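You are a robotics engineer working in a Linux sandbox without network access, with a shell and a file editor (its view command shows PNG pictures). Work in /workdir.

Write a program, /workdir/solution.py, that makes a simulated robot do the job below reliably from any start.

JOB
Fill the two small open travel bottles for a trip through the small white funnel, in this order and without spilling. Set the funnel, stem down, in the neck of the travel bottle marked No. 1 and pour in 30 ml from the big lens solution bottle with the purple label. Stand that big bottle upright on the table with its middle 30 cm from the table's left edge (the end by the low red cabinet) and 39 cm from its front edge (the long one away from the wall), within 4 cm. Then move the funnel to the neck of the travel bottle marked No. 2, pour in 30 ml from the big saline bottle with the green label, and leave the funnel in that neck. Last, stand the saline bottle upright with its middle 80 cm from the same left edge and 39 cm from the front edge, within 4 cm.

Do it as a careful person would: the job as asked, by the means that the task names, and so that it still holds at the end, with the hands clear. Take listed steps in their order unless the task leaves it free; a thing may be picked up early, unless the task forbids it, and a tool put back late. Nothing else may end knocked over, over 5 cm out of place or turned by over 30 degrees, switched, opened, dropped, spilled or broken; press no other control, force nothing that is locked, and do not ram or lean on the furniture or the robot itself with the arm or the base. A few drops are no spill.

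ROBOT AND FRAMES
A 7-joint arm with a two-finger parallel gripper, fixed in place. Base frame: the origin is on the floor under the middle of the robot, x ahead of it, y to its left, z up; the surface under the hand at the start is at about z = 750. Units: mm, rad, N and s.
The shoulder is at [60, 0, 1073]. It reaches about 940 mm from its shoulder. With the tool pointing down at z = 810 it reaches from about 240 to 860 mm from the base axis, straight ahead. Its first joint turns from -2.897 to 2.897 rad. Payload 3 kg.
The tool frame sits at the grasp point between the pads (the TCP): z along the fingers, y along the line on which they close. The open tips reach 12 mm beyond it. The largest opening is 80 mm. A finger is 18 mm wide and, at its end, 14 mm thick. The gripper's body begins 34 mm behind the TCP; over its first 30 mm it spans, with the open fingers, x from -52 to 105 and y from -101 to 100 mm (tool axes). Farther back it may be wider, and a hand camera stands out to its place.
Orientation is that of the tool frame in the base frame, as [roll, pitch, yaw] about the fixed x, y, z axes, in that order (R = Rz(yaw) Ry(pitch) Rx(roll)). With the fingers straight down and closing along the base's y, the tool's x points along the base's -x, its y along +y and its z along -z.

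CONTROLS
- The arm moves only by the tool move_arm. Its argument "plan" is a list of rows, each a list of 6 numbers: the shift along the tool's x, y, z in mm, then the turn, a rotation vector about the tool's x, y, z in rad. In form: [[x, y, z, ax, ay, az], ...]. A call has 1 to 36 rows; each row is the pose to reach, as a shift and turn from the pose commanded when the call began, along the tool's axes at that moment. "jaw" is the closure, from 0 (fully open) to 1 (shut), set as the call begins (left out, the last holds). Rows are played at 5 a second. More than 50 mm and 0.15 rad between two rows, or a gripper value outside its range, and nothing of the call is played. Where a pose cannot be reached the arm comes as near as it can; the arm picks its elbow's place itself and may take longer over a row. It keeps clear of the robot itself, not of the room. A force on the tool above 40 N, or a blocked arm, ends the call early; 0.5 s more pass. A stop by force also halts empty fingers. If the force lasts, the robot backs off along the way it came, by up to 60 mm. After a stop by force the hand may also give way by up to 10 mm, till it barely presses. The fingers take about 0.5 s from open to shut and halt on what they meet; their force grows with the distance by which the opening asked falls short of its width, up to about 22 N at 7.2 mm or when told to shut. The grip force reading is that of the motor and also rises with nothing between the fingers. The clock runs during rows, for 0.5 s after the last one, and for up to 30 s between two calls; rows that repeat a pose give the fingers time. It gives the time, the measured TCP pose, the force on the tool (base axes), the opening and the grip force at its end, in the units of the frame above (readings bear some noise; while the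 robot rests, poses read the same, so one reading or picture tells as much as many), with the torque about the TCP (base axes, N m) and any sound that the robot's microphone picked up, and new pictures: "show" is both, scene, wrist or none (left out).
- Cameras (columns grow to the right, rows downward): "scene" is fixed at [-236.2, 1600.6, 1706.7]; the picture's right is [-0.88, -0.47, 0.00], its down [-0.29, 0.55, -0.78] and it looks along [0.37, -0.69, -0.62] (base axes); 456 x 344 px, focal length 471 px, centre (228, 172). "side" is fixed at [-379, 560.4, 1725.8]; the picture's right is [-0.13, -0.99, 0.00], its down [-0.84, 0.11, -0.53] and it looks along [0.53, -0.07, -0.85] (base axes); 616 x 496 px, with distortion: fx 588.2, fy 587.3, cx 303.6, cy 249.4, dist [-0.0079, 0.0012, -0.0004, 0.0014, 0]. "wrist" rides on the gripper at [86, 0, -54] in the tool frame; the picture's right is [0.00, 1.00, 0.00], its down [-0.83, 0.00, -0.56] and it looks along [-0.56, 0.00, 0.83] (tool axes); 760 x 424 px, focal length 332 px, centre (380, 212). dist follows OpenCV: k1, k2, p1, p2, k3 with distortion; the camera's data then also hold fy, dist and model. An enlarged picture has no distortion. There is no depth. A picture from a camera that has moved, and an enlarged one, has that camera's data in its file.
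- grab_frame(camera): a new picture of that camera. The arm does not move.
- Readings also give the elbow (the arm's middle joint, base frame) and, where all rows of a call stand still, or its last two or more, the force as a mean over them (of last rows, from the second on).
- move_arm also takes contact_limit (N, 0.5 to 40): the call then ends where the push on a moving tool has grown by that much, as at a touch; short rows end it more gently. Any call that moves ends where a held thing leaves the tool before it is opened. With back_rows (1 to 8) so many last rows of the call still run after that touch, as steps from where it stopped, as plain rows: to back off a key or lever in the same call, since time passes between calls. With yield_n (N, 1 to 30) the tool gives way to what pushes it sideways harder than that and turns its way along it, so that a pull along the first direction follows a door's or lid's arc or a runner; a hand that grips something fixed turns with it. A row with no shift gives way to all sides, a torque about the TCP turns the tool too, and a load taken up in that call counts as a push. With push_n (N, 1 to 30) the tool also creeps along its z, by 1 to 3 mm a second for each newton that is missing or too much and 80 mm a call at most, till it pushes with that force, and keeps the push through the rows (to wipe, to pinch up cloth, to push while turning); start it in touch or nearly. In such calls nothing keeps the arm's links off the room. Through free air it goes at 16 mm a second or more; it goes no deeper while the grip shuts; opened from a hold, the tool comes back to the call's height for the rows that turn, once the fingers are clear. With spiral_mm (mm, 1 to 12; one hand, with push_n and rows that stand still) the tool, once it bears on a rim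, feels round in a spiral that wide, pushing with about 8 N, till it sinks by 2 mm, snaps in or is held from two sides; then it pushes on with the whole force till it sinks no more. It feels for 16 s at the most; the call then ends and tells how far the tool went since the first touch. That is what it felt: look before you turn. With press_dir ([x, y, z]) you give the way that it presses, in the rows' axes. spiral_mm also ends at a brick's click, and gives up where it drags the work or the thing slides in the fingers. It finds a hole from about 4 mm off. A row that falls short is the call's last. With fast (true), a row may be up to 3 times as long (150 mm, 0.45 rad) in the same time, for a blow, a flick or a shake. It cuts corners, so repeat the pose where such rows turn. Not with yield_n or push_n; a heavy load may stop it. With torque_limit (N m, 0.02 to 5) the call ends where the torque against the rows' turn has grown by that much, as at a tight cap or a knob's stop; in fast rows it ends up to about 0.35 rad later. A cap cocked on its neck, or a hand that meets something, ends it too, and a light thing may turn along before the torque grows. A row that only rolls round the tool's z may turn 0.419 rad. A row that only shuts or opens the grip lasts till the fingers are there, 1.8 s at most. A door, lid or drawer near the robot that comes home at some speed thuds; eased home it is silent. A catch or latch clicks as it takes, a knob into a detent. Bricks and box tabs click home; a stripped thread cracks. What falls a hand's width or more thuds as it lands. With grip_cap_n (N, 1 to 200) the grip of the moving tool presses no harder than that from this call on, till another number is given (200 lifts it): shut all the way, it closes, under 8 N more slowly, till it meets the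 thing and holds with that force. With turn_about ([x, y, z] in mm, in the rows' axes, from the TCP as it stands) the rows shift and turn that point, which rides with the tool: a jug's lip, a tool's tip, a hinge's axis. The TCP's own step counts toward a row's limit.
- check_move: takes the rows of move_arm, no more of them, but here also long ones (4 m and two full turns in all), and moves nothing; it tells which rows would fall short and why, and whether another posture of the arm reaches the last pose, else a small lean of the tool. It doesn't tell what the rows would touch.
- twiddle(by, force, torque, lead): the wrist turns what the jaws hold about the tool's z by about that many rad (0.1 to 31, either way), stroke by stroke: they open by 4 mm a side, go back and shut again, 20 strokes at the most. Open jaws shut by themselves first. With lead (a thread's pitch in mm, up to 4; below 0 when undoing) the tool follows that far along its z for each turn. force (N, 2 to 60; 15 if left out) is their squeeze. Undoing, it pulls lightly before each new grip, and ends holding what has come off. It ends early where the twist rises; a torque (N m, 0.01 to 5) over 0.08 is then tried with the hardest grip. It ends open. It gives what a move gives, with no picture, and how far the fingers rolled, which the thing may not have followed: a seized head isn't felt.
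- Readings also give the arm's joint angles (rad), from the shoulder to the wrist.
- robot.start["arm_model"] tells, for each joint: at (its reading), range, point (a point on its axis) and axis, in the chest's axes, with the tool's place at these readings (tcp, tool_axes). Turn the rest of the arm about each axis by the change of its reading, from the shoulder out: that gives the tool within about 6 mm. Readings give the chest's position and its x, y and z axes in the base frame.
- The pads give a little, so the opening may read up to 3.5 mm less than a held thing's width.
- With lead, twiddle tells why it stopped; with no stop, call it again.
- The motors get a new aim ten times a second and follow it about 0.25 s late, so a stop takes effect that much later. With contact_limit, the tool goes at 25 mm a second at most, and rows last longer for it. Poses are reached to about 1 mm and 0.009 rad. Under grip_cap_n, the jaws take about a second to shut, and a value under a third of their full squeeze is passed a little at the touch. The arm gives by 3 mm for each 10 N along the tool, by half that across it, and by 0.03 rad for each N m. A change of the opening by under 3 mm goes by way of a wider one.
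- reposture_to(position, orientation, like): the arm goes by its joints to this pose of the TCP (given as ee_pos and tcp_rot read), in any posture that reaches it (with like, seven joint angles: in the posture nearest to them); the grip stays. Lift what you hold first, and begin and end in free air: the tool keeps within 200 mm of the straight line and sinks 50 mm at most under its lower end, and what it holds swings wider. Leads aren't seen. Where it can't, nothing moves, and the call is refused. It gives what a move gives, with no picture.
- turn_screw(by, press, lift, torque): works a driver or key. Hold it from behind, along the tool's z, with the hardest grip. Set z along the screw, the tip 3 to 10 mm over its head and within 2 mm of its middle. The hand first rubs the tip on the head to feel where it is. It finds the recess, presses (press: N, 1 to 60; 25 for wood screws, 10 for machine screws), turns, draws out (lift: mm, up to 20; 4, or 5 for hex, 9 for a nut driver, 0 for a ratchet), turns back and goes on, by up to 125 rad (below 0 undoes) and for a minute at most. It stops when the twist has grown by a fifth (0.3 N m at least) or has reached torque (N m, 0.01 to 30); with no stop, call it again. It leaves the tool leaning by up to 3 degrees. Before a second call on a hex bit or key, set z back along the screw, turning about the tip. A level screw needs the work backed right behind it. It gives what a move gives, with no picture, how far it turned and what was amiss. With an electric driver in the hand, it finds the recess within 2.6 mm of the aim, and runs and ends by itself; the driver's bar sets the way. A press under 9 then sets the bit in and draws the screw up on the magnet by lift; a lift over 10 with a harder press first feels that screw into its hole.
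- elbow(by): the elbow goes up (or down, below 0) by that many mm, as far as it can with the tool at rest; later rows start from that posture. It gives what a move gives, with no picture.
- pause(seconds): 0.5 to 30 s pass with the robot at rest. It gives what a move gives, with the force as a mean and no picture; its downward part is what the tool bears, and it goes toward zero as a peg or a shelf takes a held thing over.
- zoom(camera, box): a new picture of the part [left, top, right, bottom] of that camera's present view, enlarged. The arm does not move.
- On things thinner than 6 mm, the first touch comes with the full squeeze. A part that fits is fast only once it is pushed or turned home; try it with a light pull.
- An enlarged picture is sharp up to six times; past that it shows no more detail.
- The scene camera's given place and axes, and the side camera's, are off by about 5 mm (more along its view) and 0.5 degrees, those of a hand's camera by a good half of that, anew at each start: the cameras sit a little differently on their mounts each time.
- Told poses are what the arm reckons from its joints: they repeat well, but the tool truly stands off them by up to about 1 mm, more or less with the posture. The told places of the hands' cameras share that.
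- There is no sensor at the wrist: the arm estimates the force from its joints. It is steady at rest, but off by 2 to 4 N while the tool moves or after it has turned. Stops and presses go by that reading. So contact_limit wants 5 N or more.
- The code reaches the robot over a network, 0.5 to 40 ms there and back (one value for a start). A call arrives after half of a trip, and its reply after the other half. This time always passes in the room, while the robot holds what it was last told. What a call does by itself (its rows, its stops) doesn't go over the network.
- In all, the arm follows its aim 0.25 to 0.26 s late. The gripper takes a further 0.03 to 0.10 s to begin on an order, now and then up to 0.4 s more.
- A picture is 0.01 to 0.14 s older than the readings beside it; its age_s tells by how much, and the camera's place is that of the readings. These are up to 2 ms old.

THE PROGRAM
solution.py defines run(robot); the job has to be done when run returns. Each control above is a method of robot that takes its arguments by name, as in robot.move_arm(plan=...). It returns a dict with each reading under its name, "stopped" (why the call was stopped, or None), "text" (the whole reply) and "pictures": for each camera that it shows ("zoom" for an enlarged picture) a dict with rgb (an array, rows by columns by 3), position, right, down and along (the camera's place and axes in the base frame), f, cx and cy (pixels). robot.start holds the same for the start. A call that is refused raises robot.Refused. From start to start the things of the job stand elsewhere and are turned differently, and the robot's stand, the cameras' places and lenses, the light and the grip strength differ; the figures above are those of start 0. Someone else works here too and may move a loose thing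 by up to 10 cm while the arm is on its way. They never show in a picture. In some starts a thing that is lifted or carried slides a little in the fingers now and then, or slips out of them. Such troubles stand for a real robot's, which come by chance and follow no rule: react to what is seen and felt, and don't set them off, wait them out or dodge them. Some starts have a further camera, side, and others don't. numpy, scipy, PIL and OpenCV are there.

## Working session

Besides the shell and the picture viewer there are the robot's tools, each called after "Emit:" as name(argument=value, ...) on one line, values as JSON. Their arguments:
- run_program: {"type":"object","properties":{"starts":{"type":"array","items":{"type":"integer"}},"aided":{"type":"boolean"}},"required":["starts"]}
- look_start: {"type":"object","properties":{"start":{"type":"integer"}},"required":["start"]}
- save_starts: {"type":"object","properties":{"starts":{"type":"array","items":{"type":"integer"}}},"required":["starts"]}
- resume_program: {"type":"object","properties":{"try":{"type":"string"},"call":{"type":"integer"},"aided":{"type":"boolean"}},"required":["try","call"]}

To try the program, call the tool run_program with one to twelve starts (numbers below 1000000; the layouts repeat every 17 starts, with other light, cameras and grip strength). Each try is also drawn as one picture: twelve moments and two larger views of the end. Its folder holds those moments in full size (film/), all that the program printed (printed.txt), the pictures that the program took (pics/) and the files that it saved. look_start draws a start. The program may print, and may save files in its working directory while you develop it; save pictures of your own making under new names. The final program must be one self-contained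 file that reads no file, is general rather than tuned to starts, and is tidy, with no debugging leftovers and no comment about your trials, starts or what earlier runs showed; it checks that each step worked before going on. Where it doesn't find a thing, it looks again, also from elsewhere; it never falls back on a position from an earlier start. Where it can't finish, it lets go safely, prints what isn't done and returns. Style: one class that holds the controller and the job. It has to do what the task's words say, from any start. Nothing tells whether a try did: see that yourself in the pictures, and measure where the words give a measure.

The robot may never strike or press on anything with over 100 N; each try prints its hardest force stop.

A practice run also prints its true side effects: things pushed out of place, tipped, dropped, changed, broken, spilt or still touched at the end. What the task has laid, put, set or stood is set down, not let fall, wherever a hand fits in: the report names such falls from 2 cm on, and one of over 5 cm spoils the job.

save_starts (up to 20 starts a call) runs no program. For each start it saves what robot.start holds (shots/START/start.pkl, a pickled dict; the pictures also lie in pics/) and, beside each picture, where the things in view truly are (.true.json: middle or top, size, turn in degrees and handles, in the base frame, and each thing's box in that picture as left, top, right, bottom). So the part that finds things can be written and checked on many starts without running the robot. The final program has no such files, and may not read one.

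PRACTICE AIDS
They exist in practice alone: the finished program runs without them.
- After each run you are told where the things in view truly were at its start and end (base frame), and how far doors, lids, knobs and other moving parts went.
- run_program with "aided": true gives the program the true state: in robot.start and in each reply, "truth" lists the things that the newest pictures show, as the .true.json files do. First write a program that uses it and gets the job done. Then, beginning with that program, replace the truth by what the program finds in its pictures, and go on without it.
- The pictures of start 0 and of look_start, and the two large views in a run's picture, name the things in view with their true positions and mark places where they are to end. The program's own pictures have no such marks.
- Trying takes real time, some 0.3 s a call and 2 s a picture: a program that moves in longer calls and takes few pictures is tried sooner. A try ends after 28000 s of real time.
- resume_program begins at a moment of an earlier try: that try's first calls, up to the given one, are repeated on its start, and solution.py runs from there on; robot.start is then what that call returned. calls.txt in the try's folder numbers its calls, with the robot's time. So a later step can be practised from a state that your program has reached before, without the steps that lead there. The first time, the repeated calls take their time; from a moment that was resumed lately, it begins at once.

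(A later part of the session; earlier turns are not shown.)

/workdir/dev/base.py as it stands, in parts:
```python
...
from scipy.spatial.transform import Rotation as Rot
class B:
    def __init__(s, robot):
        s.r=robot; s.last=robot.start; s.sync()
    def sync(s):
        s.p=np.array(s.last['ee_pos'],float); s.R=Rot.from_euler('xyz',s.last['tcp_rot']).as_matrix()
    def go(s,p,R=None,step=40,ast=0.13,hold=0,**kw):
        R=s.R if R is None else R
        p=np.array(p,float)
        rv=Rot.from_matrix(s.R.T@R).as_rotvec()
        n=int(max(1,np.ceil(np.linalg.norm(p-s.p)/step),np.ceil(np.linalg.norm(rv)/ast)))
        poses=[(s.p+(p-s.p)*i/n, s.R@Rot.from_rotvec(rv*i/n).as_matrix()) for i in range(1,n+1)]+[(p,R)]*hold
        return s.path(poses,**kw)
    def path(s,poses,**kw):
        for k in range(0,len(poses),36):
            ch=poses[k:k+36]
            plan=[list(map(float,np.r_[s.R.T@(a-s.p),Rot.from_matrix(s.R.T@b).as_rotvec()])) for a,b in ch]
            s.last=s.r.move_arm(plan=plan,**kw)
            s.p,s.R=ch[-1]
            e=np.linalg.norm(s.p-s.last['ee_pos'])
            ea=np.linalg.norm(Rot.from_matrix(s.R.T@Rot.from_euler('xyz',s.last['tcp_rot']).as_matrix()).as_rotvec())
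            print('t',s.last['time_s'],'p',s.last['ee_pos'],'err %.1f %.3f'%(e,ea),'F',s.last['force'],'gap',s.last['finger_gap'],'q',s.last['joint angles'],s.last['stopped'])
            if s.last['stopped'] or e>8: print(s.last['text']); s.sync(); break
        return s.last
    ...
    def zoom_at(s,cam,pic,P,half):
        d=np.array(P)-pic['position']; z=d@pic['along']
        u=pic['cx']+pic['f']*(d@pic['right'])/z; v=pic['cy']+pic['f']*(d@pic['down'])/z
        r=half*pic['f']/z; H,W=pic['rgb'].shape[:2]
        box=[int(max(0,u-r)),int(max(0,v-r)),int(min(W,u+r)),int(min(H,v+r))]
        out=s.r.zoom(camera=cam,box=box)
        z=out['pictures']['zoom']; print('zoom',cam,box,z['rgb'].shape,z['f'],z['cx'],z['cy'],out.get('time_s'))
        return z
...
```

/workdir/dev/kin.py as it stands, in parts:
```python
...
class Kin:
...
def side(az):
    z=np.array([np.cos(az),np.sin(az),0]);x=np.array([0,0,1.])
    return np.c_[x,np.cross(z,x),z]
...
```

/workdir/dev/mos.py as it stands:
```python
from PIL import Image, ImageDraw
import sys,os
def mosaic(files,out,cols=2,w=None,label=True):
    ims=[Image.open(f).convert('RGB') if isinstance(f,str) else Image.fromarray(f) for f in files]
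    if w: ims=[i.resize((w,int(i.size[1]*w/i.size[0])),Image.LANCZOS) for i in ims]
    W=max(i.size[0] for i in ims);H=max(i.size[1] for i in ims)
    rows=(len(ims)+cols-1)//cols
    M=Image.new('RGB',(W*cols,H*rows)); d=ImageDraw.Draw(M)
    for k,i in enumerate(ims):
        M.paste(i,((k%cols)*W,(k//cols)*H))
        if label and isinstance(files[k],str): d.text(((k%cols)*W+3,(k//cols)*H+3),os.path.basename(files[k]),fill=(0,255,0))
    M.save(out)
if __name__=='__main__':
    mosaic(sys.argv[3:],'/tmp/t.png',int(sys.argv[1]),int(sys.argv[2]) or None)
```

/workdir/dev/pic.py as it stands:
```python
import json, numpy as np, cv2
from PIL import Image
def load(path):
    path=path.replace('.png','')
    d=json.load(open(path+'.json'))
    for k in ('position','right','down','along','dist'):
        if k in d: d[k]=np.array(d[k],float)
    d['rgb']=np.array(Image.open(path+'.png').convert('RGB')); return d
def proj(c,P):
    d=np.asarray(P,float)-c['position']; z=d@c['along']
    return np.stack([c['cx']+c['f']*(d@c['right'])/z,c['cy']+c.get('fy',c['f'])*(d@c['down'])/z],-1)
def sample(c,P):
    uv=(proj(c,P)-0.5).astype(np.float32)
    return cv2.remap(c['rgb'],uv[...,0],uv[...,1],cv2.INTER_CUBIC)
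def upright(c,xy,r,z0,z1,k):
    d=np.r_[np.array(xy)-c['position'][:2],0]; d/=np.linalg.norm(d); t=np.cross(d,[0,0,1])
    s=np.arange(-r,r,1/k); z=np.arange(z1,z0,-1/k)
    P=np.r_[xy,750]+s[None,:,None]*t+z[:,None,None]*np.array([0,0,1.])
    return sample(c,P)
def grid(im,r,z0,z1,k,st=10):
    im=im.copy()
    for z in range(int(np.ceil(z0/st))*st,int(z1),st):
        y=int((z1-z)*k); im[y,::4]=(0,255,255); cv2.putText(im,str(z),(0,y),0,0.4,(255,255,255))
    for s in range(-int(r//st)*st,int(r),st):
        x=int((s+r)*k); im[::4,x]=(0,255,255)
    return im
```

View /tmp/t.png

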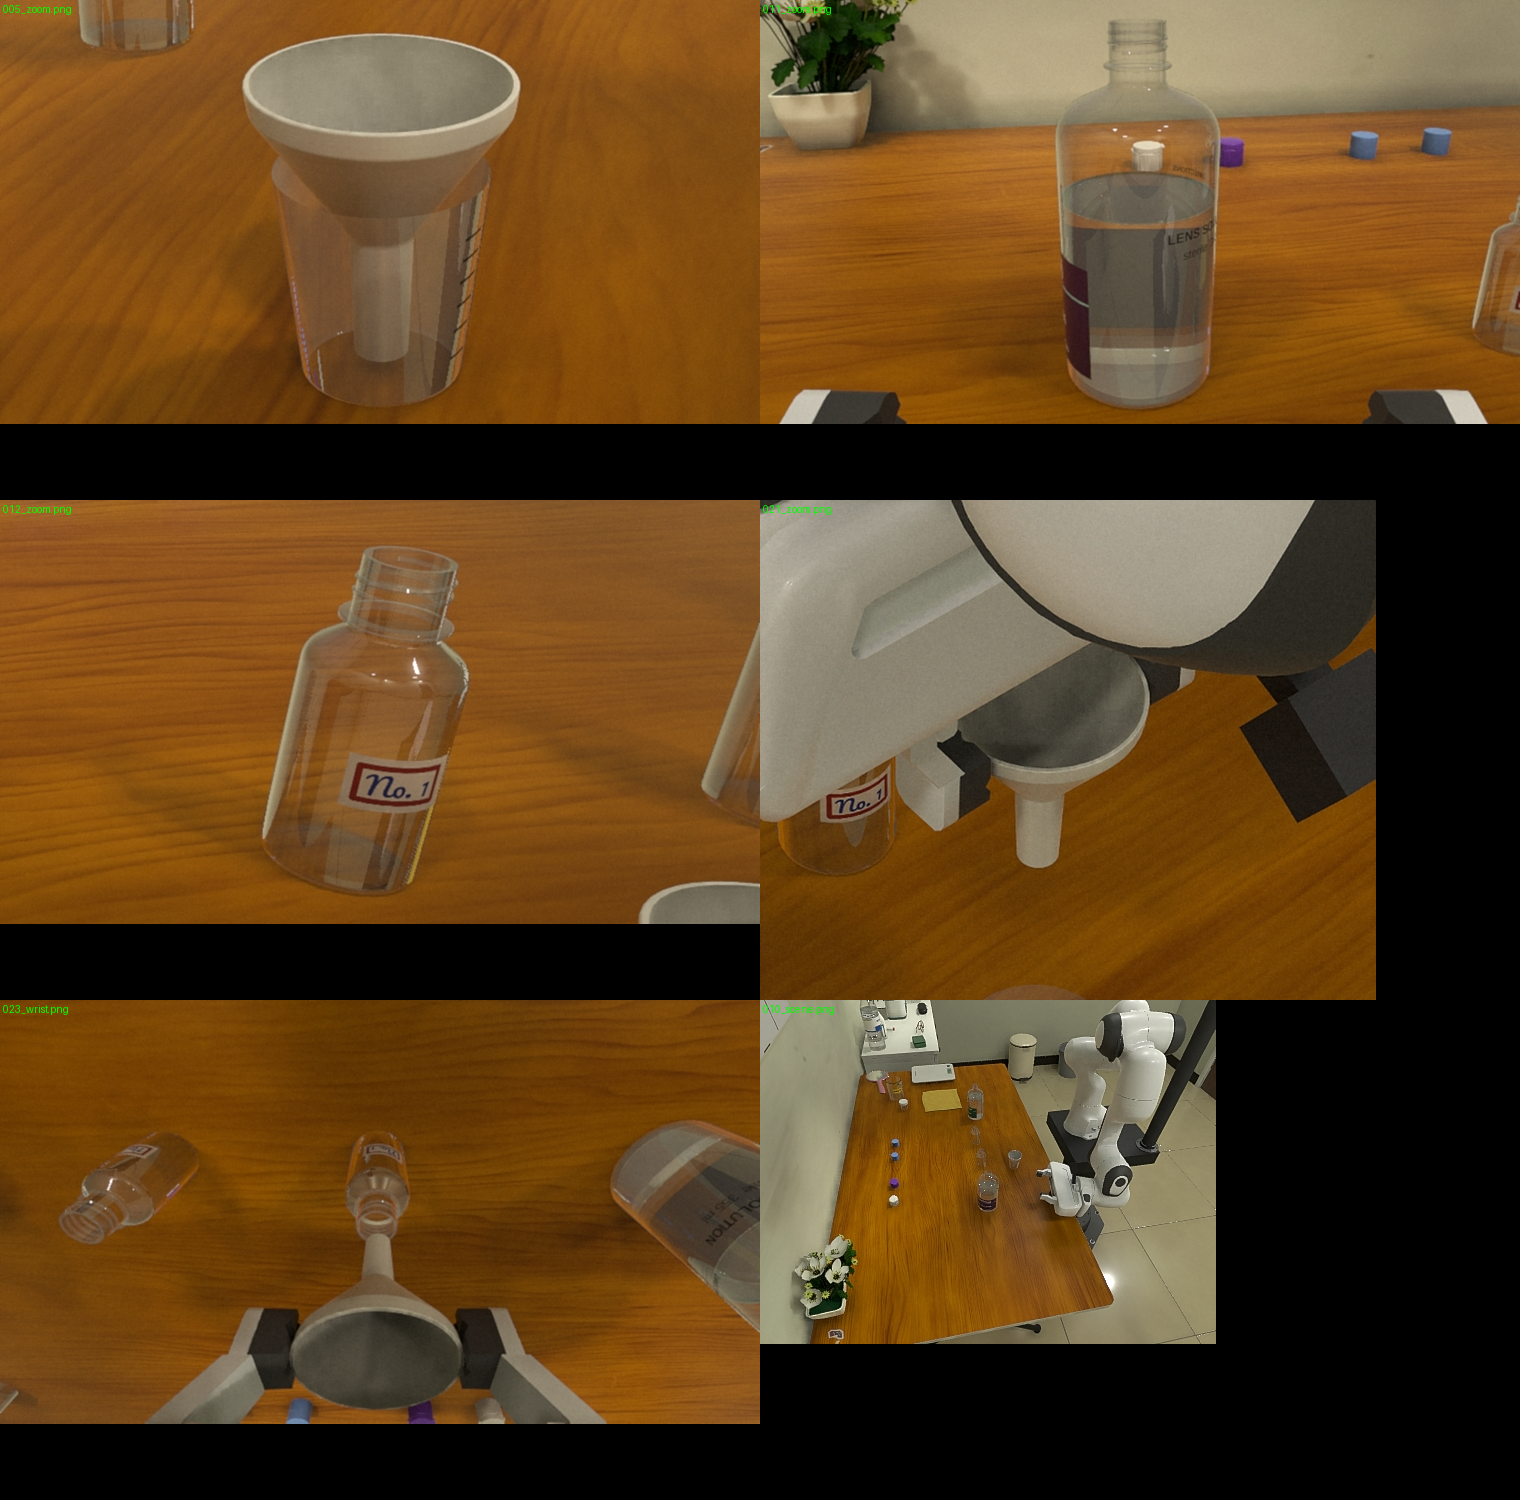

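```bash
cd /workdir; rm -f /tmp/t.png; sed -i 's/y=int((z1-z)\*k);/y=min(len(im)-1,int((z1-z)*k));/' dev/pic.py
python3 - <<'E'
import sys; sys.path.insert(0,'dev')
from pic import *
D='runs/004_start16/pics/'
a=grid(upright(load(D+'011_zoom'),[541,361],45,-20,170,5),45,-20,170,5)
b=grid(upright(load(D+'012_zoom'),[531,172],25,-10,85,10),25,-10,85,10,5)
c=grid(upright(load(D+'005_zoom'),[410,200],32,-15,80,10),32,-15,80,10,5)
Image.fromarray(np.hstack([a[:950],b[:950],c[:950]])).save('/tmp/t.png')
for n in ('011','012','005'): print(load(D+n+'_zoom')['position'])
E
```

```text
[302.6 403.7 924.5]
[302.7 403.6 924.5]
[336.5 473.5 922.3]
```

View /tmp/t.png

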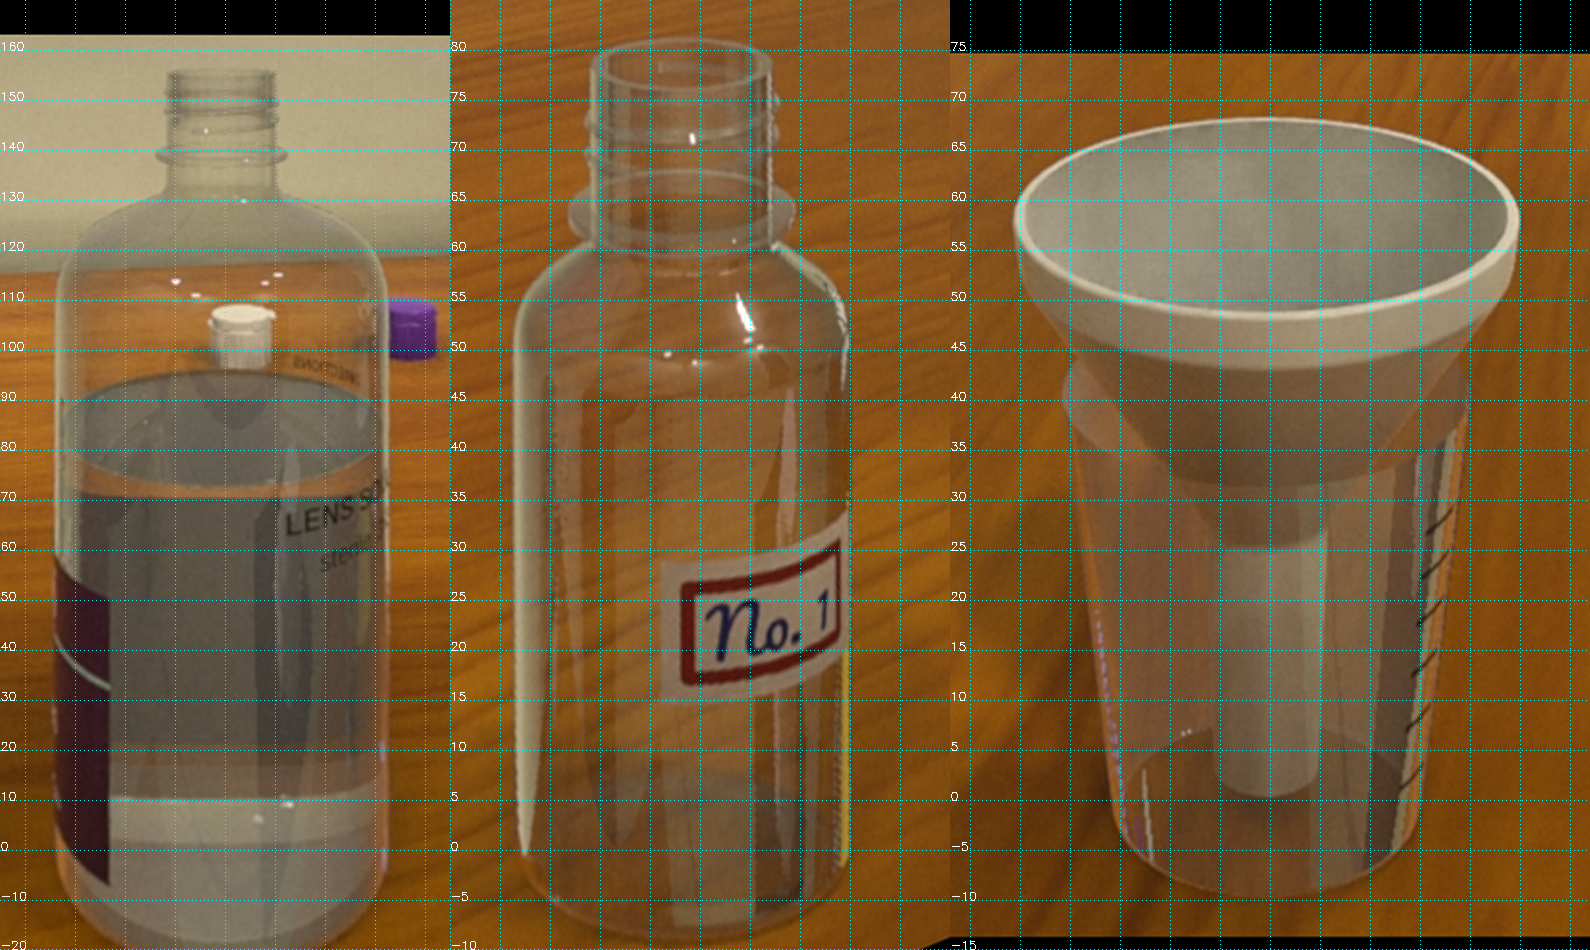

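```bash
cd /workdir; rm -f /tmp/t.png
python3 - <<'E'
import numpy as np
z=np.arange(1,157,0.25)+.125
r=np.interp(z,[0,111,118,123.5,128.5,132,134,157],[33.2,33.2,31.5,27,20,12.5,10.7,10.7])-0.8
def V(th):
    t=np.radians(th); x0=np.clip((9.9*np.sin(t)-(157-z)*np.cos(t))/np.sin(t)/r,-1,1)
    return (r*r*(np.arccos(x0)-x0*np.sqrt(1-x0*x0))).sum()*.25/1000
print('level87',(np.pi*r*r)[z<87].sum()*.25/1000,'full',(np.pi*r*r).sum()*.25/1000)
print([(t,round(V(t))) for t in range(56,90,2)])
E
cat > dev/x3.py <<'E'
def run(robot):
    b=B(robot); k=Kin(pickle.load(open('/workdir/shots/16/start.pkl','rb'))) if 0 else Kin(robot.start) if 'arm_model' in robot.start else None
    print(k, list(robot.start.keys()))
    def repo(p,R,q):
        b.last=robot.reposture_to(position=list(map(float,p)),orientation=list(map(float,Rot.from_matrix(R).as_euler('xyz'))),like=list(map(float,q)))
        print(b.last['text']); b.sync()
    def tr(r): print([ (t['name'],t['centre'],t.get('tilt'),t.get('foot_top_z'),{a:c for a,c in t.items() if a not in('name','centre','tilt','foot_top_z','size','box')}) for t in r['truth'] if t['name'] in('small funnel','travel bottle','lens solution bottle')])
    r=b.go([530.5,171.5,856],step=5,show='wrist'); tr(r)
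    r=b.go(b.p,jaw=0,hold=3,show='wrist'); tr(r)
    r=b.go([500,200,1050],show='both'); tr(r)
    cams={'scene':r['pictures']['scene'],'side':robot.grab_frame(camera='side')['pictures']['side']}
    az=np.radians(-10); R=side(az); hg=90; dz=4
    P=np.array([541,361,750.+hg]); g=P-dz*R[:,2]
    repo(g-90*R[:,2]+[0,0,200],R,[1.2,0.2,0,2.4,-1.7,1.7,-0.5])
    r=b.go(g-90*R[:,2],show='wrist')
    r=b.go(g,step=15,show='wrist')
    r=b.go(g,jaw=1,grip_cap_n=200,hold=4,show='wrist'); tr(r); print(r['text'])
    r=b.go(g+[0,0,70],step=15,show='wrist'); tr(r)
    da=az-np.radians(60); d=np.array([np.cos(da),np.sin(da),0]); e=np.cross([0,0,1],d)
    lip=R.T@(np.array([0,0,157-hg])+10.7*d+dz*R[:,2])
    def pose(th):
        RR=Rot.from_rotvec(e*np.radians(th)).as_matrix()@R
        up=np.interp(th,[0,40,60,70,80],[70,45,24,17,12]); back=np.interp(th,[0,40,60],[70,25,9])
        return np.array([531,172,857.5+up])-back*d-RR@lip,RR
    b.go(*pose(0),step=15)
    r=b.path([pose(t) for t in np.arange(3,61,3)],show='both'); tr(r)
    th=60
    for t in [64,66,68,70,71,72,73,74,75,76]:
        r=b.path([pose(x) for x in np.linspace(th,t,6)[1:]]+[pose(t)]*10,show='wrist'); th=t; print('TH',t); tr(r)
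        b.zoom_at('scene',cams['scene'],[531,172,815],75)
        b.zoom_at('side',cams['side'],[531,172,815],75)
    r=b.path([pose(t) for t in np.arange(73,-1,-3)],show='both'); tr(r)
    b.zoom_at('scene',cams['scene'],[531,172,815],75)
    b.zoom_at('side',cams['side'],[531,172,815],75)
E
sed -i 's/k=Kin(pickle.*$/k=None/' dev/x3.py
(cat dev/base.py; sed '/^if __name__/,$d' dev/kin.py; cat dev/x3.py) > solution.py
```

```text
level87 283.6209741467882 full 417.3314158779869
[(56, 402), (58, 398), (60, 394), (62, 389), (64, 383), (66, 375), (68, 367), (70, 356), (72, 343), (74, 327), (76, 306), (78, 282), (80, 257), (82, 230), (84, 204), (86, 177), (88, 151)]
```

Emit:
resume_program(try="runs/004_start16", call=20, aided=true)

```text
start 16: the program ran to its end; ended at 93 s after 44 calls; force stops 0; side effects: solution is still touched; picture: runs/005_start16/film.png
truly, at the start (base frame, mm): small funnel middle [410.0, 200.0, 782.0], turned -90.0 degrees; travel bottle middle [531.0, 172.0, 790.0], turned -103.0 degrees; lens solution bottle middle [541.0, 361.0, 828.0], turned 140.0 degrees; table top [715.0, 280.0, 750.0], turned -90.0 degrees; travel bottle middle [531.0, 38.0, 790.0], turned -83.0 degrees; saline bottle middle [501.0, -143.0, 828.0], turned 95.0 degrees; microfibre cloth middle [643.0, -292.0, 753.0], its own corners [[554.0, -210.0, 753.0], [561.0, -376.0, 753.0], [727.0, -372.0, 753.0], [721.0, -206.0, 753.0]], 100% lying open
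truly, at the end (base frame, mm): small funnel middle [531.0, 172.0, 835.0], turned -91.0 degrees; travel bottle middle [531.0, 172.0, 790.0], turned -103.0 degrees; lens solution bottle middle [504.0, 247.0, 849.0], turned 140.0 degrees; table top [715.0, 280.0, 750.0], turned -90.0 degrees; travel bottle middle [531.0, 38.0, 790.0], turned -83.0 degrees; saline bottle middle [501.0, -143.0, 828.0], turned 95.0 degrees; dosing cup middle [410.0, 200.0, 771.0], turned -90.0 degrees; lens solution bottle flip lid middle [850.0, 219.0, 771.0], turned to -0.0 degrees (shut 0.0, open 150.0); lens solution bottle cap middle [850.0, 219.0, 759.0], turned -90.0 degrees; saline bottle flip lid middle [850.0, 299.0, 771.0], turned to -0.0 degrees (shut 0.0, open 150.0); saline bottle cap middle [850.0, 299.0, 759.0], turned -90.0 degrees; travel bottle cap middle [850.0, 79.0, 761.0], turned -90.0 degrees; travel bottle cap middle [850.0, -1.0, 761.0], turned -90.0 degrees
truly, parts that move: lens solution bottle flip lid turns from 0 (shut) to 150 (open) degrees: -0 at the start, -0 to -0 on the way, -0 at the end; saline bottle flip lid turns from 0 (shut) to 150 (open) degrees: -0 at the start, -0 to -0 on the way, -0 at the end
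zoom scene [205, 133, 246, 175] (344, 456, 3) 2555.6 248.5 319.4 None
zoom side [262, 220, 332, 289] (500, 616, 3) 3725.4 355.7 213.0 None
t 80.4 p [502.0, 241.8, 866.0] err 1.4 0.008 F [4.8, 0.6, -1.2] gap 65.8 q [0.56, 0.202, 0.009, 2.552, -2.632, 0.716, 1.033] None
TH 74
[('small funnel', [531.0, 172.0, 835.0], 2, [806.0, 865.0], {'yaw': -90.0}), ('travel bottle', [531.0, 172.0, 790.0], 0, [750.0, 829.0], {'yaw': -103.0}), ('lens solution bottle', [502.0, 252.0, 859.0], 74, [793.0, 925.0], {'yaw': 174.0}), ('travel bottle', [531.0, 38.0, 790.0], 0, [750.0, 829.0], {'yaw': -83.0})]
zoom scene [205, 133, 246, 175] (344, 456, 3) 2555.6 248.5 319.4 None
zoom side [262, 220, 332, 289] (500, 616, 3) 3725.4 355.7 213.0 None
t 84.0 p [502.1, 242.1, 866.7] err 1.3 0.005 F [4.8, -0.4, -0.5] gap 65.8 q [0.555, 0.201, 0.01, 2.552, -2.648, 0.714, 1.061] None
TH 75
[('small funnel', [531.0, 172.0, 835.0], 2, [806.0, 865.0], {'yaw': -90.0}), ('travel bottle', [531.0, 172.0, 790.0], 0, [750.0, 829.0], {'yaw': -103.0}), ('lens solution bottle', [502.0, 252.0, 860.0], 75, [795.0, 925.0], {'yaw': 176.0}), ('travel bottle', [531.0, 38.0, 790.0], 0, [750.0, 829.0], {'yaw': -83.0})]
zoom scene [205, 133, 246, 175] (344, 456, 3) 2555.6 248.5 319.4 None
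zoom side [262, 220, 332, 289] (500, 616, 3) 3725.4 355.7 213.0 None
t 87.7 p [502.4, 242.4, 867.5] err 1.3 0.006 F [4.9, -0.5, -0.3] gap 65.8 q [0.55, 0.199, 0.012, 2.552, -2.66, 0.707, 1.08] None
TH 76
[('small funnel', [531.0, 172.0, 835.0], 2, [806.0, 865.0], {'yaw': -90.0}), ('travel bottle', [531.0, 172.0, 790.0], 0, [750.0, 829.0], {'yaw': -103.0}), ('lens solution bottle', [502.0, 252.0, 861.0], 76, [797.0, 925.0], {'yaw': 177.0}), ('travel bottle', [531.0, 38.0, 790.0], 0, [750.0, 829.0], {'yaw': -83.0})]
zoom scene [205, 133, 246, 175] (344, 456, 3) 2555.6 248.5 319.4 None
zoom side [262, 220, 332, 289] (500, 616, 3) 3725.4 355.7 213.0 None
t 93.3 p [500.1, 247.7, 860.1] err 1.1 0.003 F [5.8, -1.0, -2.7] gap 65.8 q [0.908, 0.478, -0.047, 2.508, -2.093, 1.464, -0.112] None
[('small funnel', [531.0, 172.0, 835.0], 2, [806.0, 865.0], {'yaw': -91.0}), ('travel bottle', [531.0, 172.0, 790.0], 0, [750.0, 829.0], {'yaw': -103.0}), ('lens solution bottle', [504.0, 247.0, 849.0], 1, [770.0, 928.0], {'yaw': 140.0}), ('travel bottle', [531.0, 38.0, 790.0], 0, [750.0, 829.0], {'yaw': -83.0})]
zoom scene [205, 133, 246, 175] (344, 456, 3) 2555.6 248.5 319.4 None
zoom side [262, 220, 332, 289] (500, 616, 3) 3725.4 355.7 213.0 None
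```

```bash
cd /workdir/runs/005_start16; rm -f /tmp/t.png; grep -v "^zoom" printed.txt | head -16 | cut -c1-330; grep -A2 "^t " printed.txt | grep "^t \|small funnel" | sed -n 7,18p | cut -c1-300; ls pics | grep png | tr '\n' ' '; cat calls.txt | tail -8
```

```text
None ['stopped', 'text', 'time_s', 'ee_pos', 'tcp_rot', 'force', 'torque', 'finger_gap', 'grasp_force', 'joint angles', 'elbow', "joints allow a turn about the tool's z of", 'chest position', 'chest axes', 'stops so far', 'truth', 'pictures', 'arm_model']
t 30.5 p [531.2, 172.2, 858.8] err 3.0 0.006 F [-0.1, 0.3, 7.5] gap 49.6 q [-0.44, 0.333, 0.75, 2.379, -0.445, 0.555, 0.668] None
[('small funnel', [531.0, 172.0, 835.0], 3, [805.0, 865.0], {'yaw': -90.0}), ('travel bottle', [531.0, 172.0, 789.0], 0, [750.0, 829.0], {'yaw': -103.0}), ('lens solution bottle', [541.0, 361.0, 828.0], 0, [750.0, 907.0], {'yaw': 140.0}), ('travel bottle', [531.0, 38.0, 790.0], 0, [750.0, 829.0], {'yaw': -83.0})]
t 32.9 p [531.2, 172.2, 859.0] err 3.2 0.003 F [0.3, 0.7, 0.4] gap 79.6 q [-0.442, 0.333, 0.752, 2.379, -0.44, 0.559, 0.667] None
[('small funnel', [531.0, 172.0, 835.0], 2, [806.0, 865.0], {'yaw': -90.0}), ('travel bottle', [531.0, 172.0, 790.0], 0, [750.0, 829.0], {'yaw': -103.0}), ('lens solution bottle', [541.0, 361.0, 828.0], 0, [750.0, 907.0], {'yaw': 140.0}), ('travel bottle', [531.0, 38.0, 790.0], 0, [750.0, 829.0], {'yaw': -83.0})]
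t 34.4 p [500.4, 199.8, 1050.4] err 0.6 0.004 F [1.2, 0.2, -0.9] gap 79.6 q [-0.496, -0.269, 0.883, 2.313, 0.243, 1.011, 0.243] None
[('small funnel', [531.0, 172.0, 835.0], 2, [806.0, 865.0], {'yaw': -90.0}), ('travel bottle', [531.0, 172.0, 790.0], 0, [750.0, 829.0], {'yaw': -103.0}), ('lens solution bottle', [541.0, 361.0, 828.0], 0, [750.0, 907.0], {'yaw': 140.0}), ('travel bottle', [531.0, 38.0, 790.0], 0, [750.0, 829.0], {'yaw': -83.0})]
time_s: 38.0
ee_pos: [448.2, 377.7, 1039.9]
tcp_rot: [-1.098, -1.569, -2.22]
force: [4.8, -0.3, 2.2]
torque: [-0.03, 0.02, 0.51]
finger_gap: 79.6
grasp_force: 0.0
t 39.5 p [448.7, 377.1, 839.7] err 0.5 0.004 F [4.4, 0.1, 0.5] gap 79.6 q [1.026, 0.651, 0.112, 2.244, -1.859, 1.571, -0.253] None
t 41.2 p [537.0, 361.1, 839.4] err 0.8 0.000 F [4.9, -1.5, 1.4] gap 79.6 q [0.93, 0.689, 0.017, 2.143, -2.005, 1.449, -0.281] None
t 43.0 p [536.8, 361.1, 839.9] err 0.7 0.001 F [4.9, -1.3, 1.7] gap 65.8 q [0.93, 0.688, 0.017, 2.145, -2.005, 1.449, -0.281] None
[('small funnel', [531.0, 172.0, 835.0], 2, [806.0, 865.0], {'yaw': -90.0}), ('travel bottle', [531.0, 172.0, 790.0], 0, [750.0, 829.0], {'yaw': -103.0}), ('lens solution bottle', [541.0, 360.0, 828.0], 0, [750.0, 907.0], {'yaw': 140.0}), ('travel bottle', [531.0, 38.0, 790.0], 0, [750.0, 829.0], {'
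t 44.5 p [536.6, 361.0, 909.8] err 0.9 0.002 F [5.0, -1.1, -1.2] gap 65.8 q [0.923, 0.499, 0.016, 2.231, -1.995, 1.4, -0.374] None
[('small funnel', [531.0, 172.0, 835.0], 2, [806.0, 865.0], {'yaw': -90.0}), ('travel bottle', [531.0, 172.0, 790.0], 0, [750.0, 829.0], {'yaw': -103.0}), ('lens solution bottle', [541.0, 360.0, 898.0], 0, [820.0, 977.0], {'yaw': 140.0}), ('travel bottle', [531.0, 38.0, 790.0], 0, [750.0, 829.0], {'
t 46.9 p [500.0, 247.7, 860.5] err 1.0 0.004 F [5.2, -0.5, -1.9] gap 65.8 q [0.895, 0.482, -0.031, 2.506, -2.093, 1.482, -0.129] None
t 51.4 p [503.2, 239.2, 859.8] err 1.1 0.005 F [4.4, 0.4, -0.8] gap 65.8 q [0.623, 0.239, -0.009, 2.559, -2.456, 0.836, 0.742] None
[('small funnel', [531.0, 172.0, 835.0], 2, [806.0, 865.0], {'yaw': -90.0}), ('travel bottle', [531.0, 172.0, 790.0], 0, [750.0, 829.0], {'yaw': -103.0}), ('lens solution bottle', [504.0, 248.0, 851.0], 60, [772.0, 930.0], {'yaw': 158.0}), ('travel bottle', [531.0, 38.0, 790.0], 0, [750.0, 829.0], {
t 55.0 p [502.9, 240.5, 860.4] err 1.0 0.002 F [4.6, 0.1, -1.8] gap 65.8 q [0.606, 0.23, -0.003, 2.557, -2.501, 0.805, 0.824] None
[('small funnel', [531.0, 172.0, 835.0], 2, [806.0, 865.0], {'yaw': -90.0}), ('travel bottle', [531.0, 172.0, 790.0], 0, [750.0, 829.0], {'yaw': -103.0}), ('lens solution bottle', [503.0, 249.0, 852.0], 64, [777.0, 928.0], {'yaw': 162.0}), ('travel bottle', [531.0, 38.0, 790.0], 0, [750.0, 829.0], {
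t 58.6 p [502.5, 240.9, 861.6] err 0.9 0.004 F [5.2, -0.4, -1.5] gap 65.8 q [0.599, 0.225, -0.002, 2.557, -2.522, 0.787, 0.86] None
025_wrist.png 026_wrist.png 028_wrist.png 029_scene.png 029_wrist.png 030_side.png 032_wrist.png 034_wrist.png 035_wrist.png 036_wrist.png 039_scene.png 039_wrist.png 040_wrist.png 041_zoom.png 042_zoom.png 043_wrist.png 045_zoom.png 046_zoom.png 047_wrist.png 048_zoom.png 049_zoom.png 050_wrist.png 052_zoom.png 053_zoom.png 054_wrist.png 055_zoom.png 056_zoom.png 057_wrist.png 059_zoom.png 060_zoom.png 061_wrist.png 062_zoom.png 063_zoom.png 064_wrist.png 066_zoom.png 067_zoom.png 068_wrist.png 069_zoom.png 070_zoom.png 071_wrist.png 073_zoom.png 074_zoom.png 075_scene.png 075_wrist.png 076_zoom.png 077_zoom.png 57 84.1 s zoom
58 84.1 s zoom
59 87.7 s move_arm
60 87.7 s zoom
61 87.8 s zoom
62 93.3 s move_arm
63 93.3 s zoom
64 93.4 s zoom
```

```bash
cd /workdir/runs/005_start16/pics; rm -f /tmp/t.png; python3 /workdir/dev/mos.py 2 640 035_wrist.png 071_wrist.png 073_zoom.png 074_zoom.png 075_wrist.png 077_zoom.png
```

```text
(no output)
```

View /tmp/t.png

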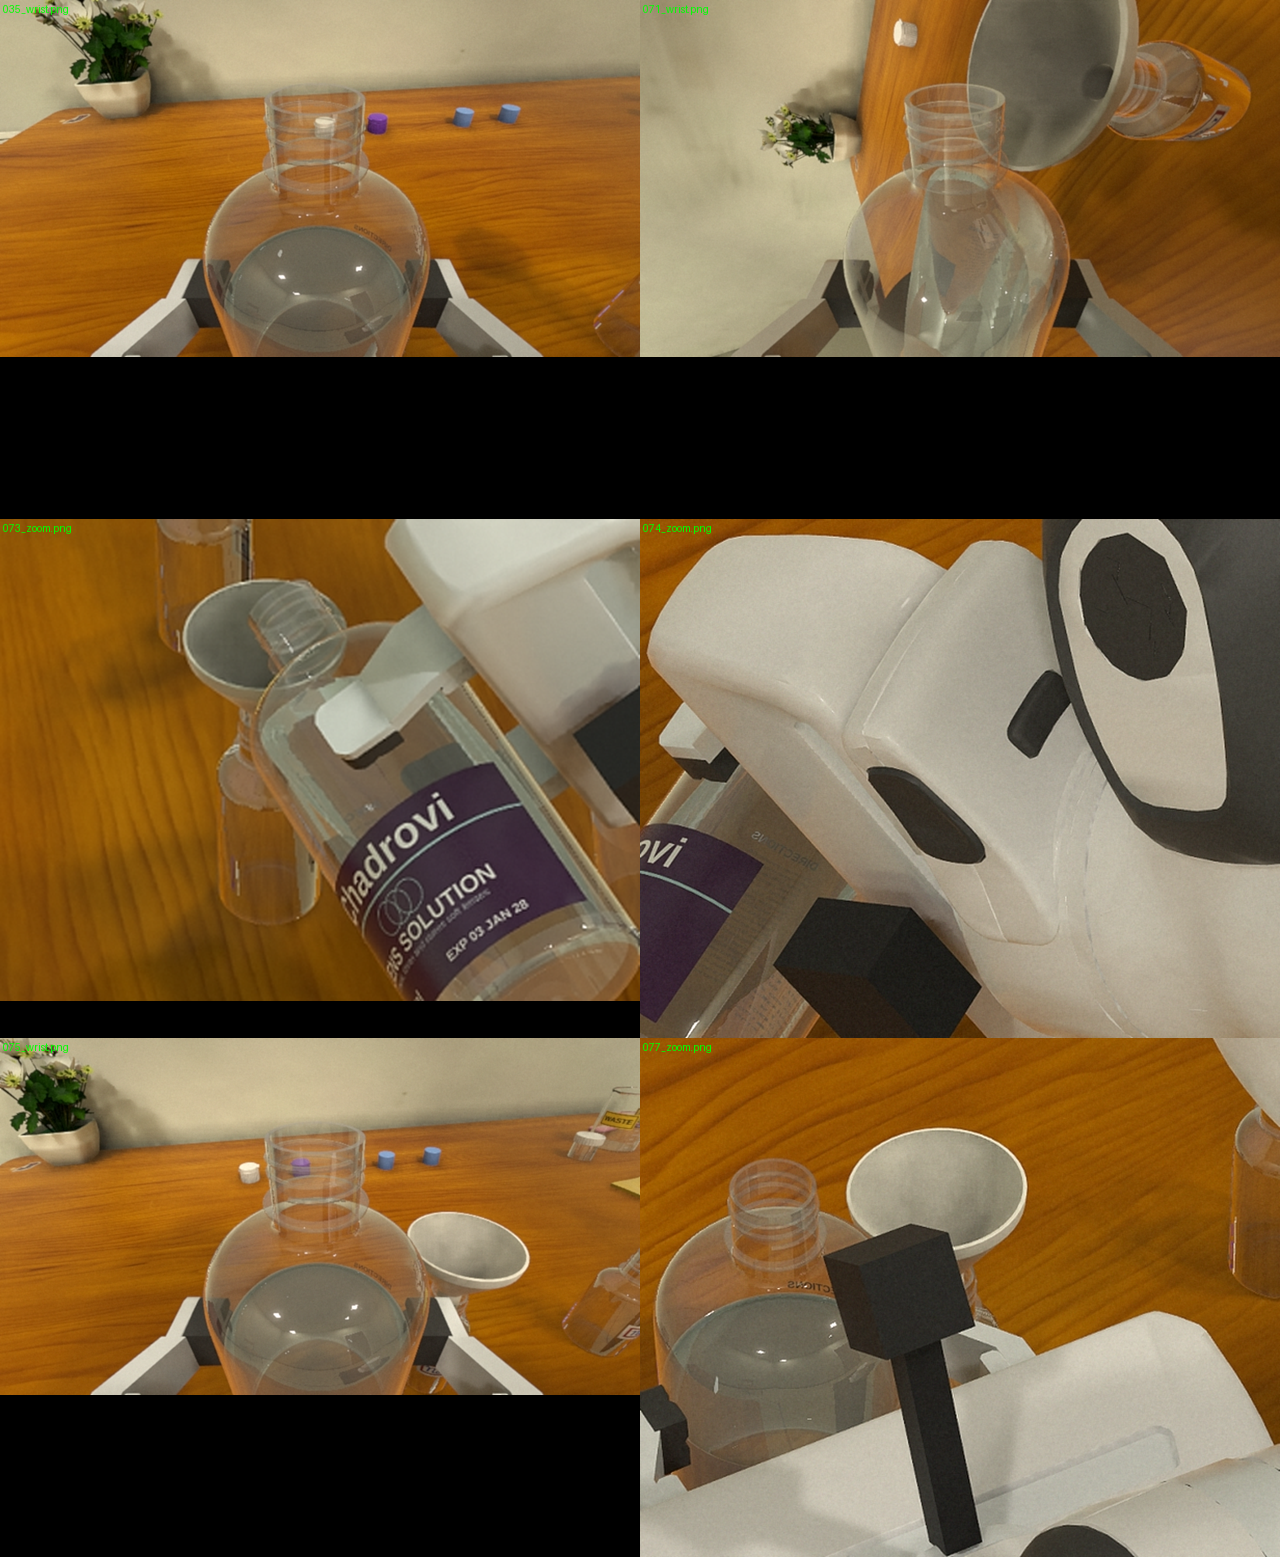

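```bash
cd /workdir; rm -f /tmp/t.png; sed -i "s/print('t',s.last\['time_s'\]/if s.verbose: print('t',s.last['time_s']/; s/; print('zoom',cam,box.*$//; s/^class B:/class B:\n    verbose=True/" dev/base.py
cat > dev/x4.py <<'E'
def run(robot):
    b=B(robot); b.verbose=False
    def tr(r): print(r['time_s'],r['force'],r['torque'],r.get('mean force'),[ (t['name'][:5],t['centre'],t.get('tilt'),{a:c for a,c in t.items() if a not in('name','centre','tilt','foot_top_z','size','box','yaw')}) for t in r['truth'] if t['name'] in('small funnel','lens solution bottle')],[k for k in r if 'sound' in k or 'hear' in k])
    cams={c:robot.grab_frame(camera=c)['pictures'][c] for c in ('scene','side')}
    az=np.radians(-10); R=side(az); hg=90; dz=4
    da=az-np.radians(60); d=np.array([np.cos(da),np.sin(da),0]); e=np.cross([0,0,1],d)
    lip=R.T@(np.array([0,0,157-hg])+10.7*d+dz*R[:,2])
    def pose(th):
        RR=Rot.from_rotvec(e*np.radians(th)).as_matrix()@R
        up=np.interp(th,[0,40,60,70,80],[70,45,24,17,12]); back=np.interp(th,[0,40,60],[70,25,9])
        return np.array([531,172,862.5+up])-back*d-RR@lip,RR
    th=76; b.p,b.R=pose(76); b.p=b.p-[0,0,5]
    for t in [77,78,78.5,79,79.5,80,80.5,81,81,81.5,82,82]:
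        r=b.path([pose(x) for x in np.linspace(th,t,4)[1:]]+[pose(t)]*12,show='wrist'); th=t; print('TH',t,end=' '); tr(r)
        b.zoom_at('scene',cams['scene'],[531,172,815],75)
        b.zoom_at('wrist',r['pictures']['wrist'],[531,172,785],35)
    r=b.path([pose(t) for t in np.arange(79,-1,-3)],show='both'); tr(r); print(r['text'])
    b.zoom_at('scene',cams['scene'],[531,172,815],75)
    r=b.go(b.p+[-70,20,0],show='wrist')
    b.zoom_at('wrist',r['pictures']['wrist'],[531,172,790],50)
    r=b.go([500,380,860],show='wrist')
    b.zoom_at('scene',cams['scene'],[531,172,800],65)
    b.zoom_at('side',cams['side'],[531,172,800],65)
E
(cat dev/base.py; sed '/^if __name__/,$d' dev/kin.py; cat dev/x4.py) > solution.py
```

```text
(no output)
```

Emit:
resume_program(try="runs/005_start16", call=59, aided=true)

```text
start 16: the program ran to its end; ended at 140 s after 45 calls; force stops 0; side effects: solution is still touched; picture: runs/006_start16/film.png
truly, at the start (base frame, mm): small funnel middle [410.0, 200.0, 782.0], turned -90.0 degrees; travel bottle middle [531.0, 172.0, 790.0], turned -103.0 degrees; lens solution bottle middle [541.0, 361.0, 828.0], turned 140.0 degrees; table top [715.0, 280.0, 750.0], turned -90.0 degrees; travel bottle middle [531.0, 38.0, 790.0], turned -83.0 degrees; saline bottle middle [501.0, -143.0, 828.0], turned 95.0 degrees; microfibre cloth middle [643.0, -292.0, 753.0], its own corners [[554.0, -210.0, 753.0], [561.0, -376.0, 753.0], [727.0, -372.0, 753.0], [721.0, -206.0, 753.0]], 100% lying open
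truly, at the end (base frame, mm): small funnel middle [531.0, 172.0, 833.0], turned -103.0 degrees; travel bottle middle [531.0, 172.0, 790.0], turned -103.0 degrees; lens solution bottle middle [504.0, 379.0, 849.0], turned 140.0 degrees; table top [715.0, 280.0, 750.0], turned -90.0 degrees; saline bottle middle [501.0, -143.0, 828.0], turned 95.0 degrees; dosing cup middle [410.0, 200.0, 771.0], turned -90.0 degrees; saline bottle flip lid middle [850.0, 299.0, 771.0], turned to -0.0 degrees (shut 0.0, open 150.0); saline bottle cap middle [850.0, 299.0, 759.0], turned -90.0 degrees; lens solution bottle flip lid middle [850.0, 219.0, 771.0], turned to -0.0 degrees (shut 0.0, open 150.0); lens solution bottle cap middle [850.0, 219.0, 759.0], turned -90.0 degrees
truly, parts that move: lens solution bottle flip lid turns from 0 (shut) to 150 (open) degrees: -0 at the start, -0 to -0 on the way, -0 at the end; saline bottle flip lid turns from 0 (shut) to 150 (open) degrees: -0 at the start, -0 to -0 on the way, -0 at the end
TH 77 91.3 [3.9, -0.5, -1.2] [-0.02, 0.24, 0.47] [3.97, -0.22, -1.24] [('small', [531.0, 172.0, 835.0], 2, {}), ('lens ', [502.0, 252.0, 867.0], 77, {})] []
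TH 78 94.9 [4.4, -0.6, -1.3] [0.02, 0.22, 0.58] [4.49, -0.7, -1.3] [('small', [531.0, 172.0, 835.0], 2, {}), ('lens ', [502.0, 253.0, 868.0], 78, {})] []
TH 78.5 98.6 [4.3, 0.0, -0.6] [-0.12, 0.33, 0.47] [4.39, 0.03, -0.68] [('small', [531.0, 172.0, 835.0], 2, {}), ('lens ', [502.0, 253.0, 868.0], 78, {})] []
TH 79 102.2 [5.7, -0.4, -0.8] [-0.08, 0.37, 0.57] [5.67, -0.17, -0.89] [('small', [531.0, 172.0, 835.0], 2, {}), ('lens ', [502.0, 253.0, 869.0], 79, {})] []
TH 79.5 105.8 [4.9, -0.2, -1.2] [-0.15, 0.27, 0.44] [4.95, -0.27, -1.11] [('small', [531.0, 172.0, 835.0], 2, {}), ('lens ', [502.0, 253.0, 869.0], 79, {})] []
TH 80 109.5 [4.4, -0.2, -2.1] [-0.11, 0.22, 0.42] [4.46, -0.13, -2.01] [('small', [531.0, 172.0, 835.0], 2, {}), ('lens ', [502.0, 253.0, 870.0], 80, {})] []
TH 80.5 113.1 [4.2, 1.4, -1.6] [-0.11, 0.19, 0.36] [4.2, 1.37, -1.72] [('small', [531.0, 172.0, 835.0], 2, {}), ('lens ', [501.0, 253.0, 870.0], 80, {})] []
TH 81 116.7 [4.3, 0.9, -1.5] [-0.04, 0.22, 0.31] [4.27, 0.94, -1.49] [('small', [531.0, 172.0, 835.0], 2, {}), ('lens ', [502.0, 253.0, 871.0], 81, {})] []
TH 81 120.4 [4.4, 1.0, -1.5] [-0.06, 0.23, 0.3] [4.37, 0.95, -1.44] [('small', [531.0, 172.0, 835.0], 2, {}), ('lens ', [502.0, 253.0, 871.0], 81, {})] []
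TH 81.5 124.0 [4.9, 0.5, -1.4] [0.12, 0.29, 0.39] [4.82, 0.66, -1.46] [('small', [531.0, 172.0, 835.0], 2, {}), ('lens ', [501.0, 253.0, 872.0], 81, {})] []
TH 82 127.6 [4.8, 1.1, -1.6] [0.02, 0.24, 0.33] [4.75, 1.11, -1.65] [('small', [531.0, 172.0, 833.0], 0, {}), ('lens ', [502.0, 253.0, 873.0], 82, {})] []
TH 82 131.2 [4.9, 1.1, -1.4] [0.01, 0.26, 0.34] [4.78, 1.1, -1.48] [('small', [531.0, 172.0, 833.0], 0, {}), ('lens ', [502.0, 253.0, 873.0], 82, {})] []
137.5 [4.8, -0.6, -1.6] [0.08, 0.0, 0.46] None [('small', [531.0, 172.0, 833.0], 0, {}), ('lens ', [504.0, 247.0, 854.0], 1, {})] []
time_s: 137.5
ee_pos: [500.5, 248.2, 864.8]
tcp_rot: [-2.353, -1.557, -0.963]
force: [4.8, -0.6, -1.6]
torque: [0.08, 0.0, 0.46]
finger_gap: 65.8
grasp_force: 39.0
joint angles: [0.894, 0.461, -0.035, 2.513, -2.096, 1.463, -0.126]
elbow: [196.9, 165.0, 1318.9]
joints allow a turn about the tool's z of: [2.269, -3.491]
chest position: [0.0, 0.1, 1073.1]
chest axes: [[1.0, 0.0, -0.0001], [0.0, 1.0, -0.0001], [0.0001, 0.0001, 1.0]]
stops so far: 1
```

```bash
cd /workdir/runs/006_start16/pics; rm -f /tmp/t.png; ls *.png | tr '\n' ' '; python3 - <<'E'
import sys,glob; sys.path.insert(0,'/workdir/dev')
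from pic import *; from mos import mosaic
Z=sorted(glob.glob('*_zoom.png')); W=sorted(glob.glob('*_wrist.png'))
sc=[np.array(Image.open(f))[20:320,80:280] for f in Z[0:24:2]]
wz=[np.array(Image.open(f).resize((380,212)))[:,40:340].transpose(1,0,2)[:,::-1][:,6:206] for f in Z[1:24:2]]
sel=[0,2,3,4,5,7,9,11]
mosaic([sc[i] for i in sel]+[wz[i] for i in sel],'/tmp/t.png',8)
mosaic([W[6],W[11],Z[-3],Z[-1]],'/tmp/t2.png',2,640)
E
```

```text
074_wrist.png 076_scene.png 077_side.png 078_wrist.png 079_zoom.png 080_zoom.png 081_wrist.png 083_zoom.png 084_zoom.png 085_wrist.png 086_zoom.png 087_zoom.png 088_wrist.png 090_zoom.png 091_zoom.png 092_wrist.png 093_zoom.png 094_zoom.png 095_wrist.png 097_zoom.png 098_zoom.png 099_wrist.png 100_zoom.png 101_zoom.png 102_wrist.png 104_zoom.png 105_zoom.png 106_wrist.png 107_zoom.png 108_zoom.png 109_wrist.png 111_zoom.png 112_zoom.png 113_wrist.png 114_zoom.png 115_zoom.png 116_wrist.png 118_zoom.png 119_zoom.png 120_scene.png 120_wrist.png 121_zoom.png 122_wrist.png 123_zoom.png 124_wrist.png 125_zoom.png 126_zoom.png 
```

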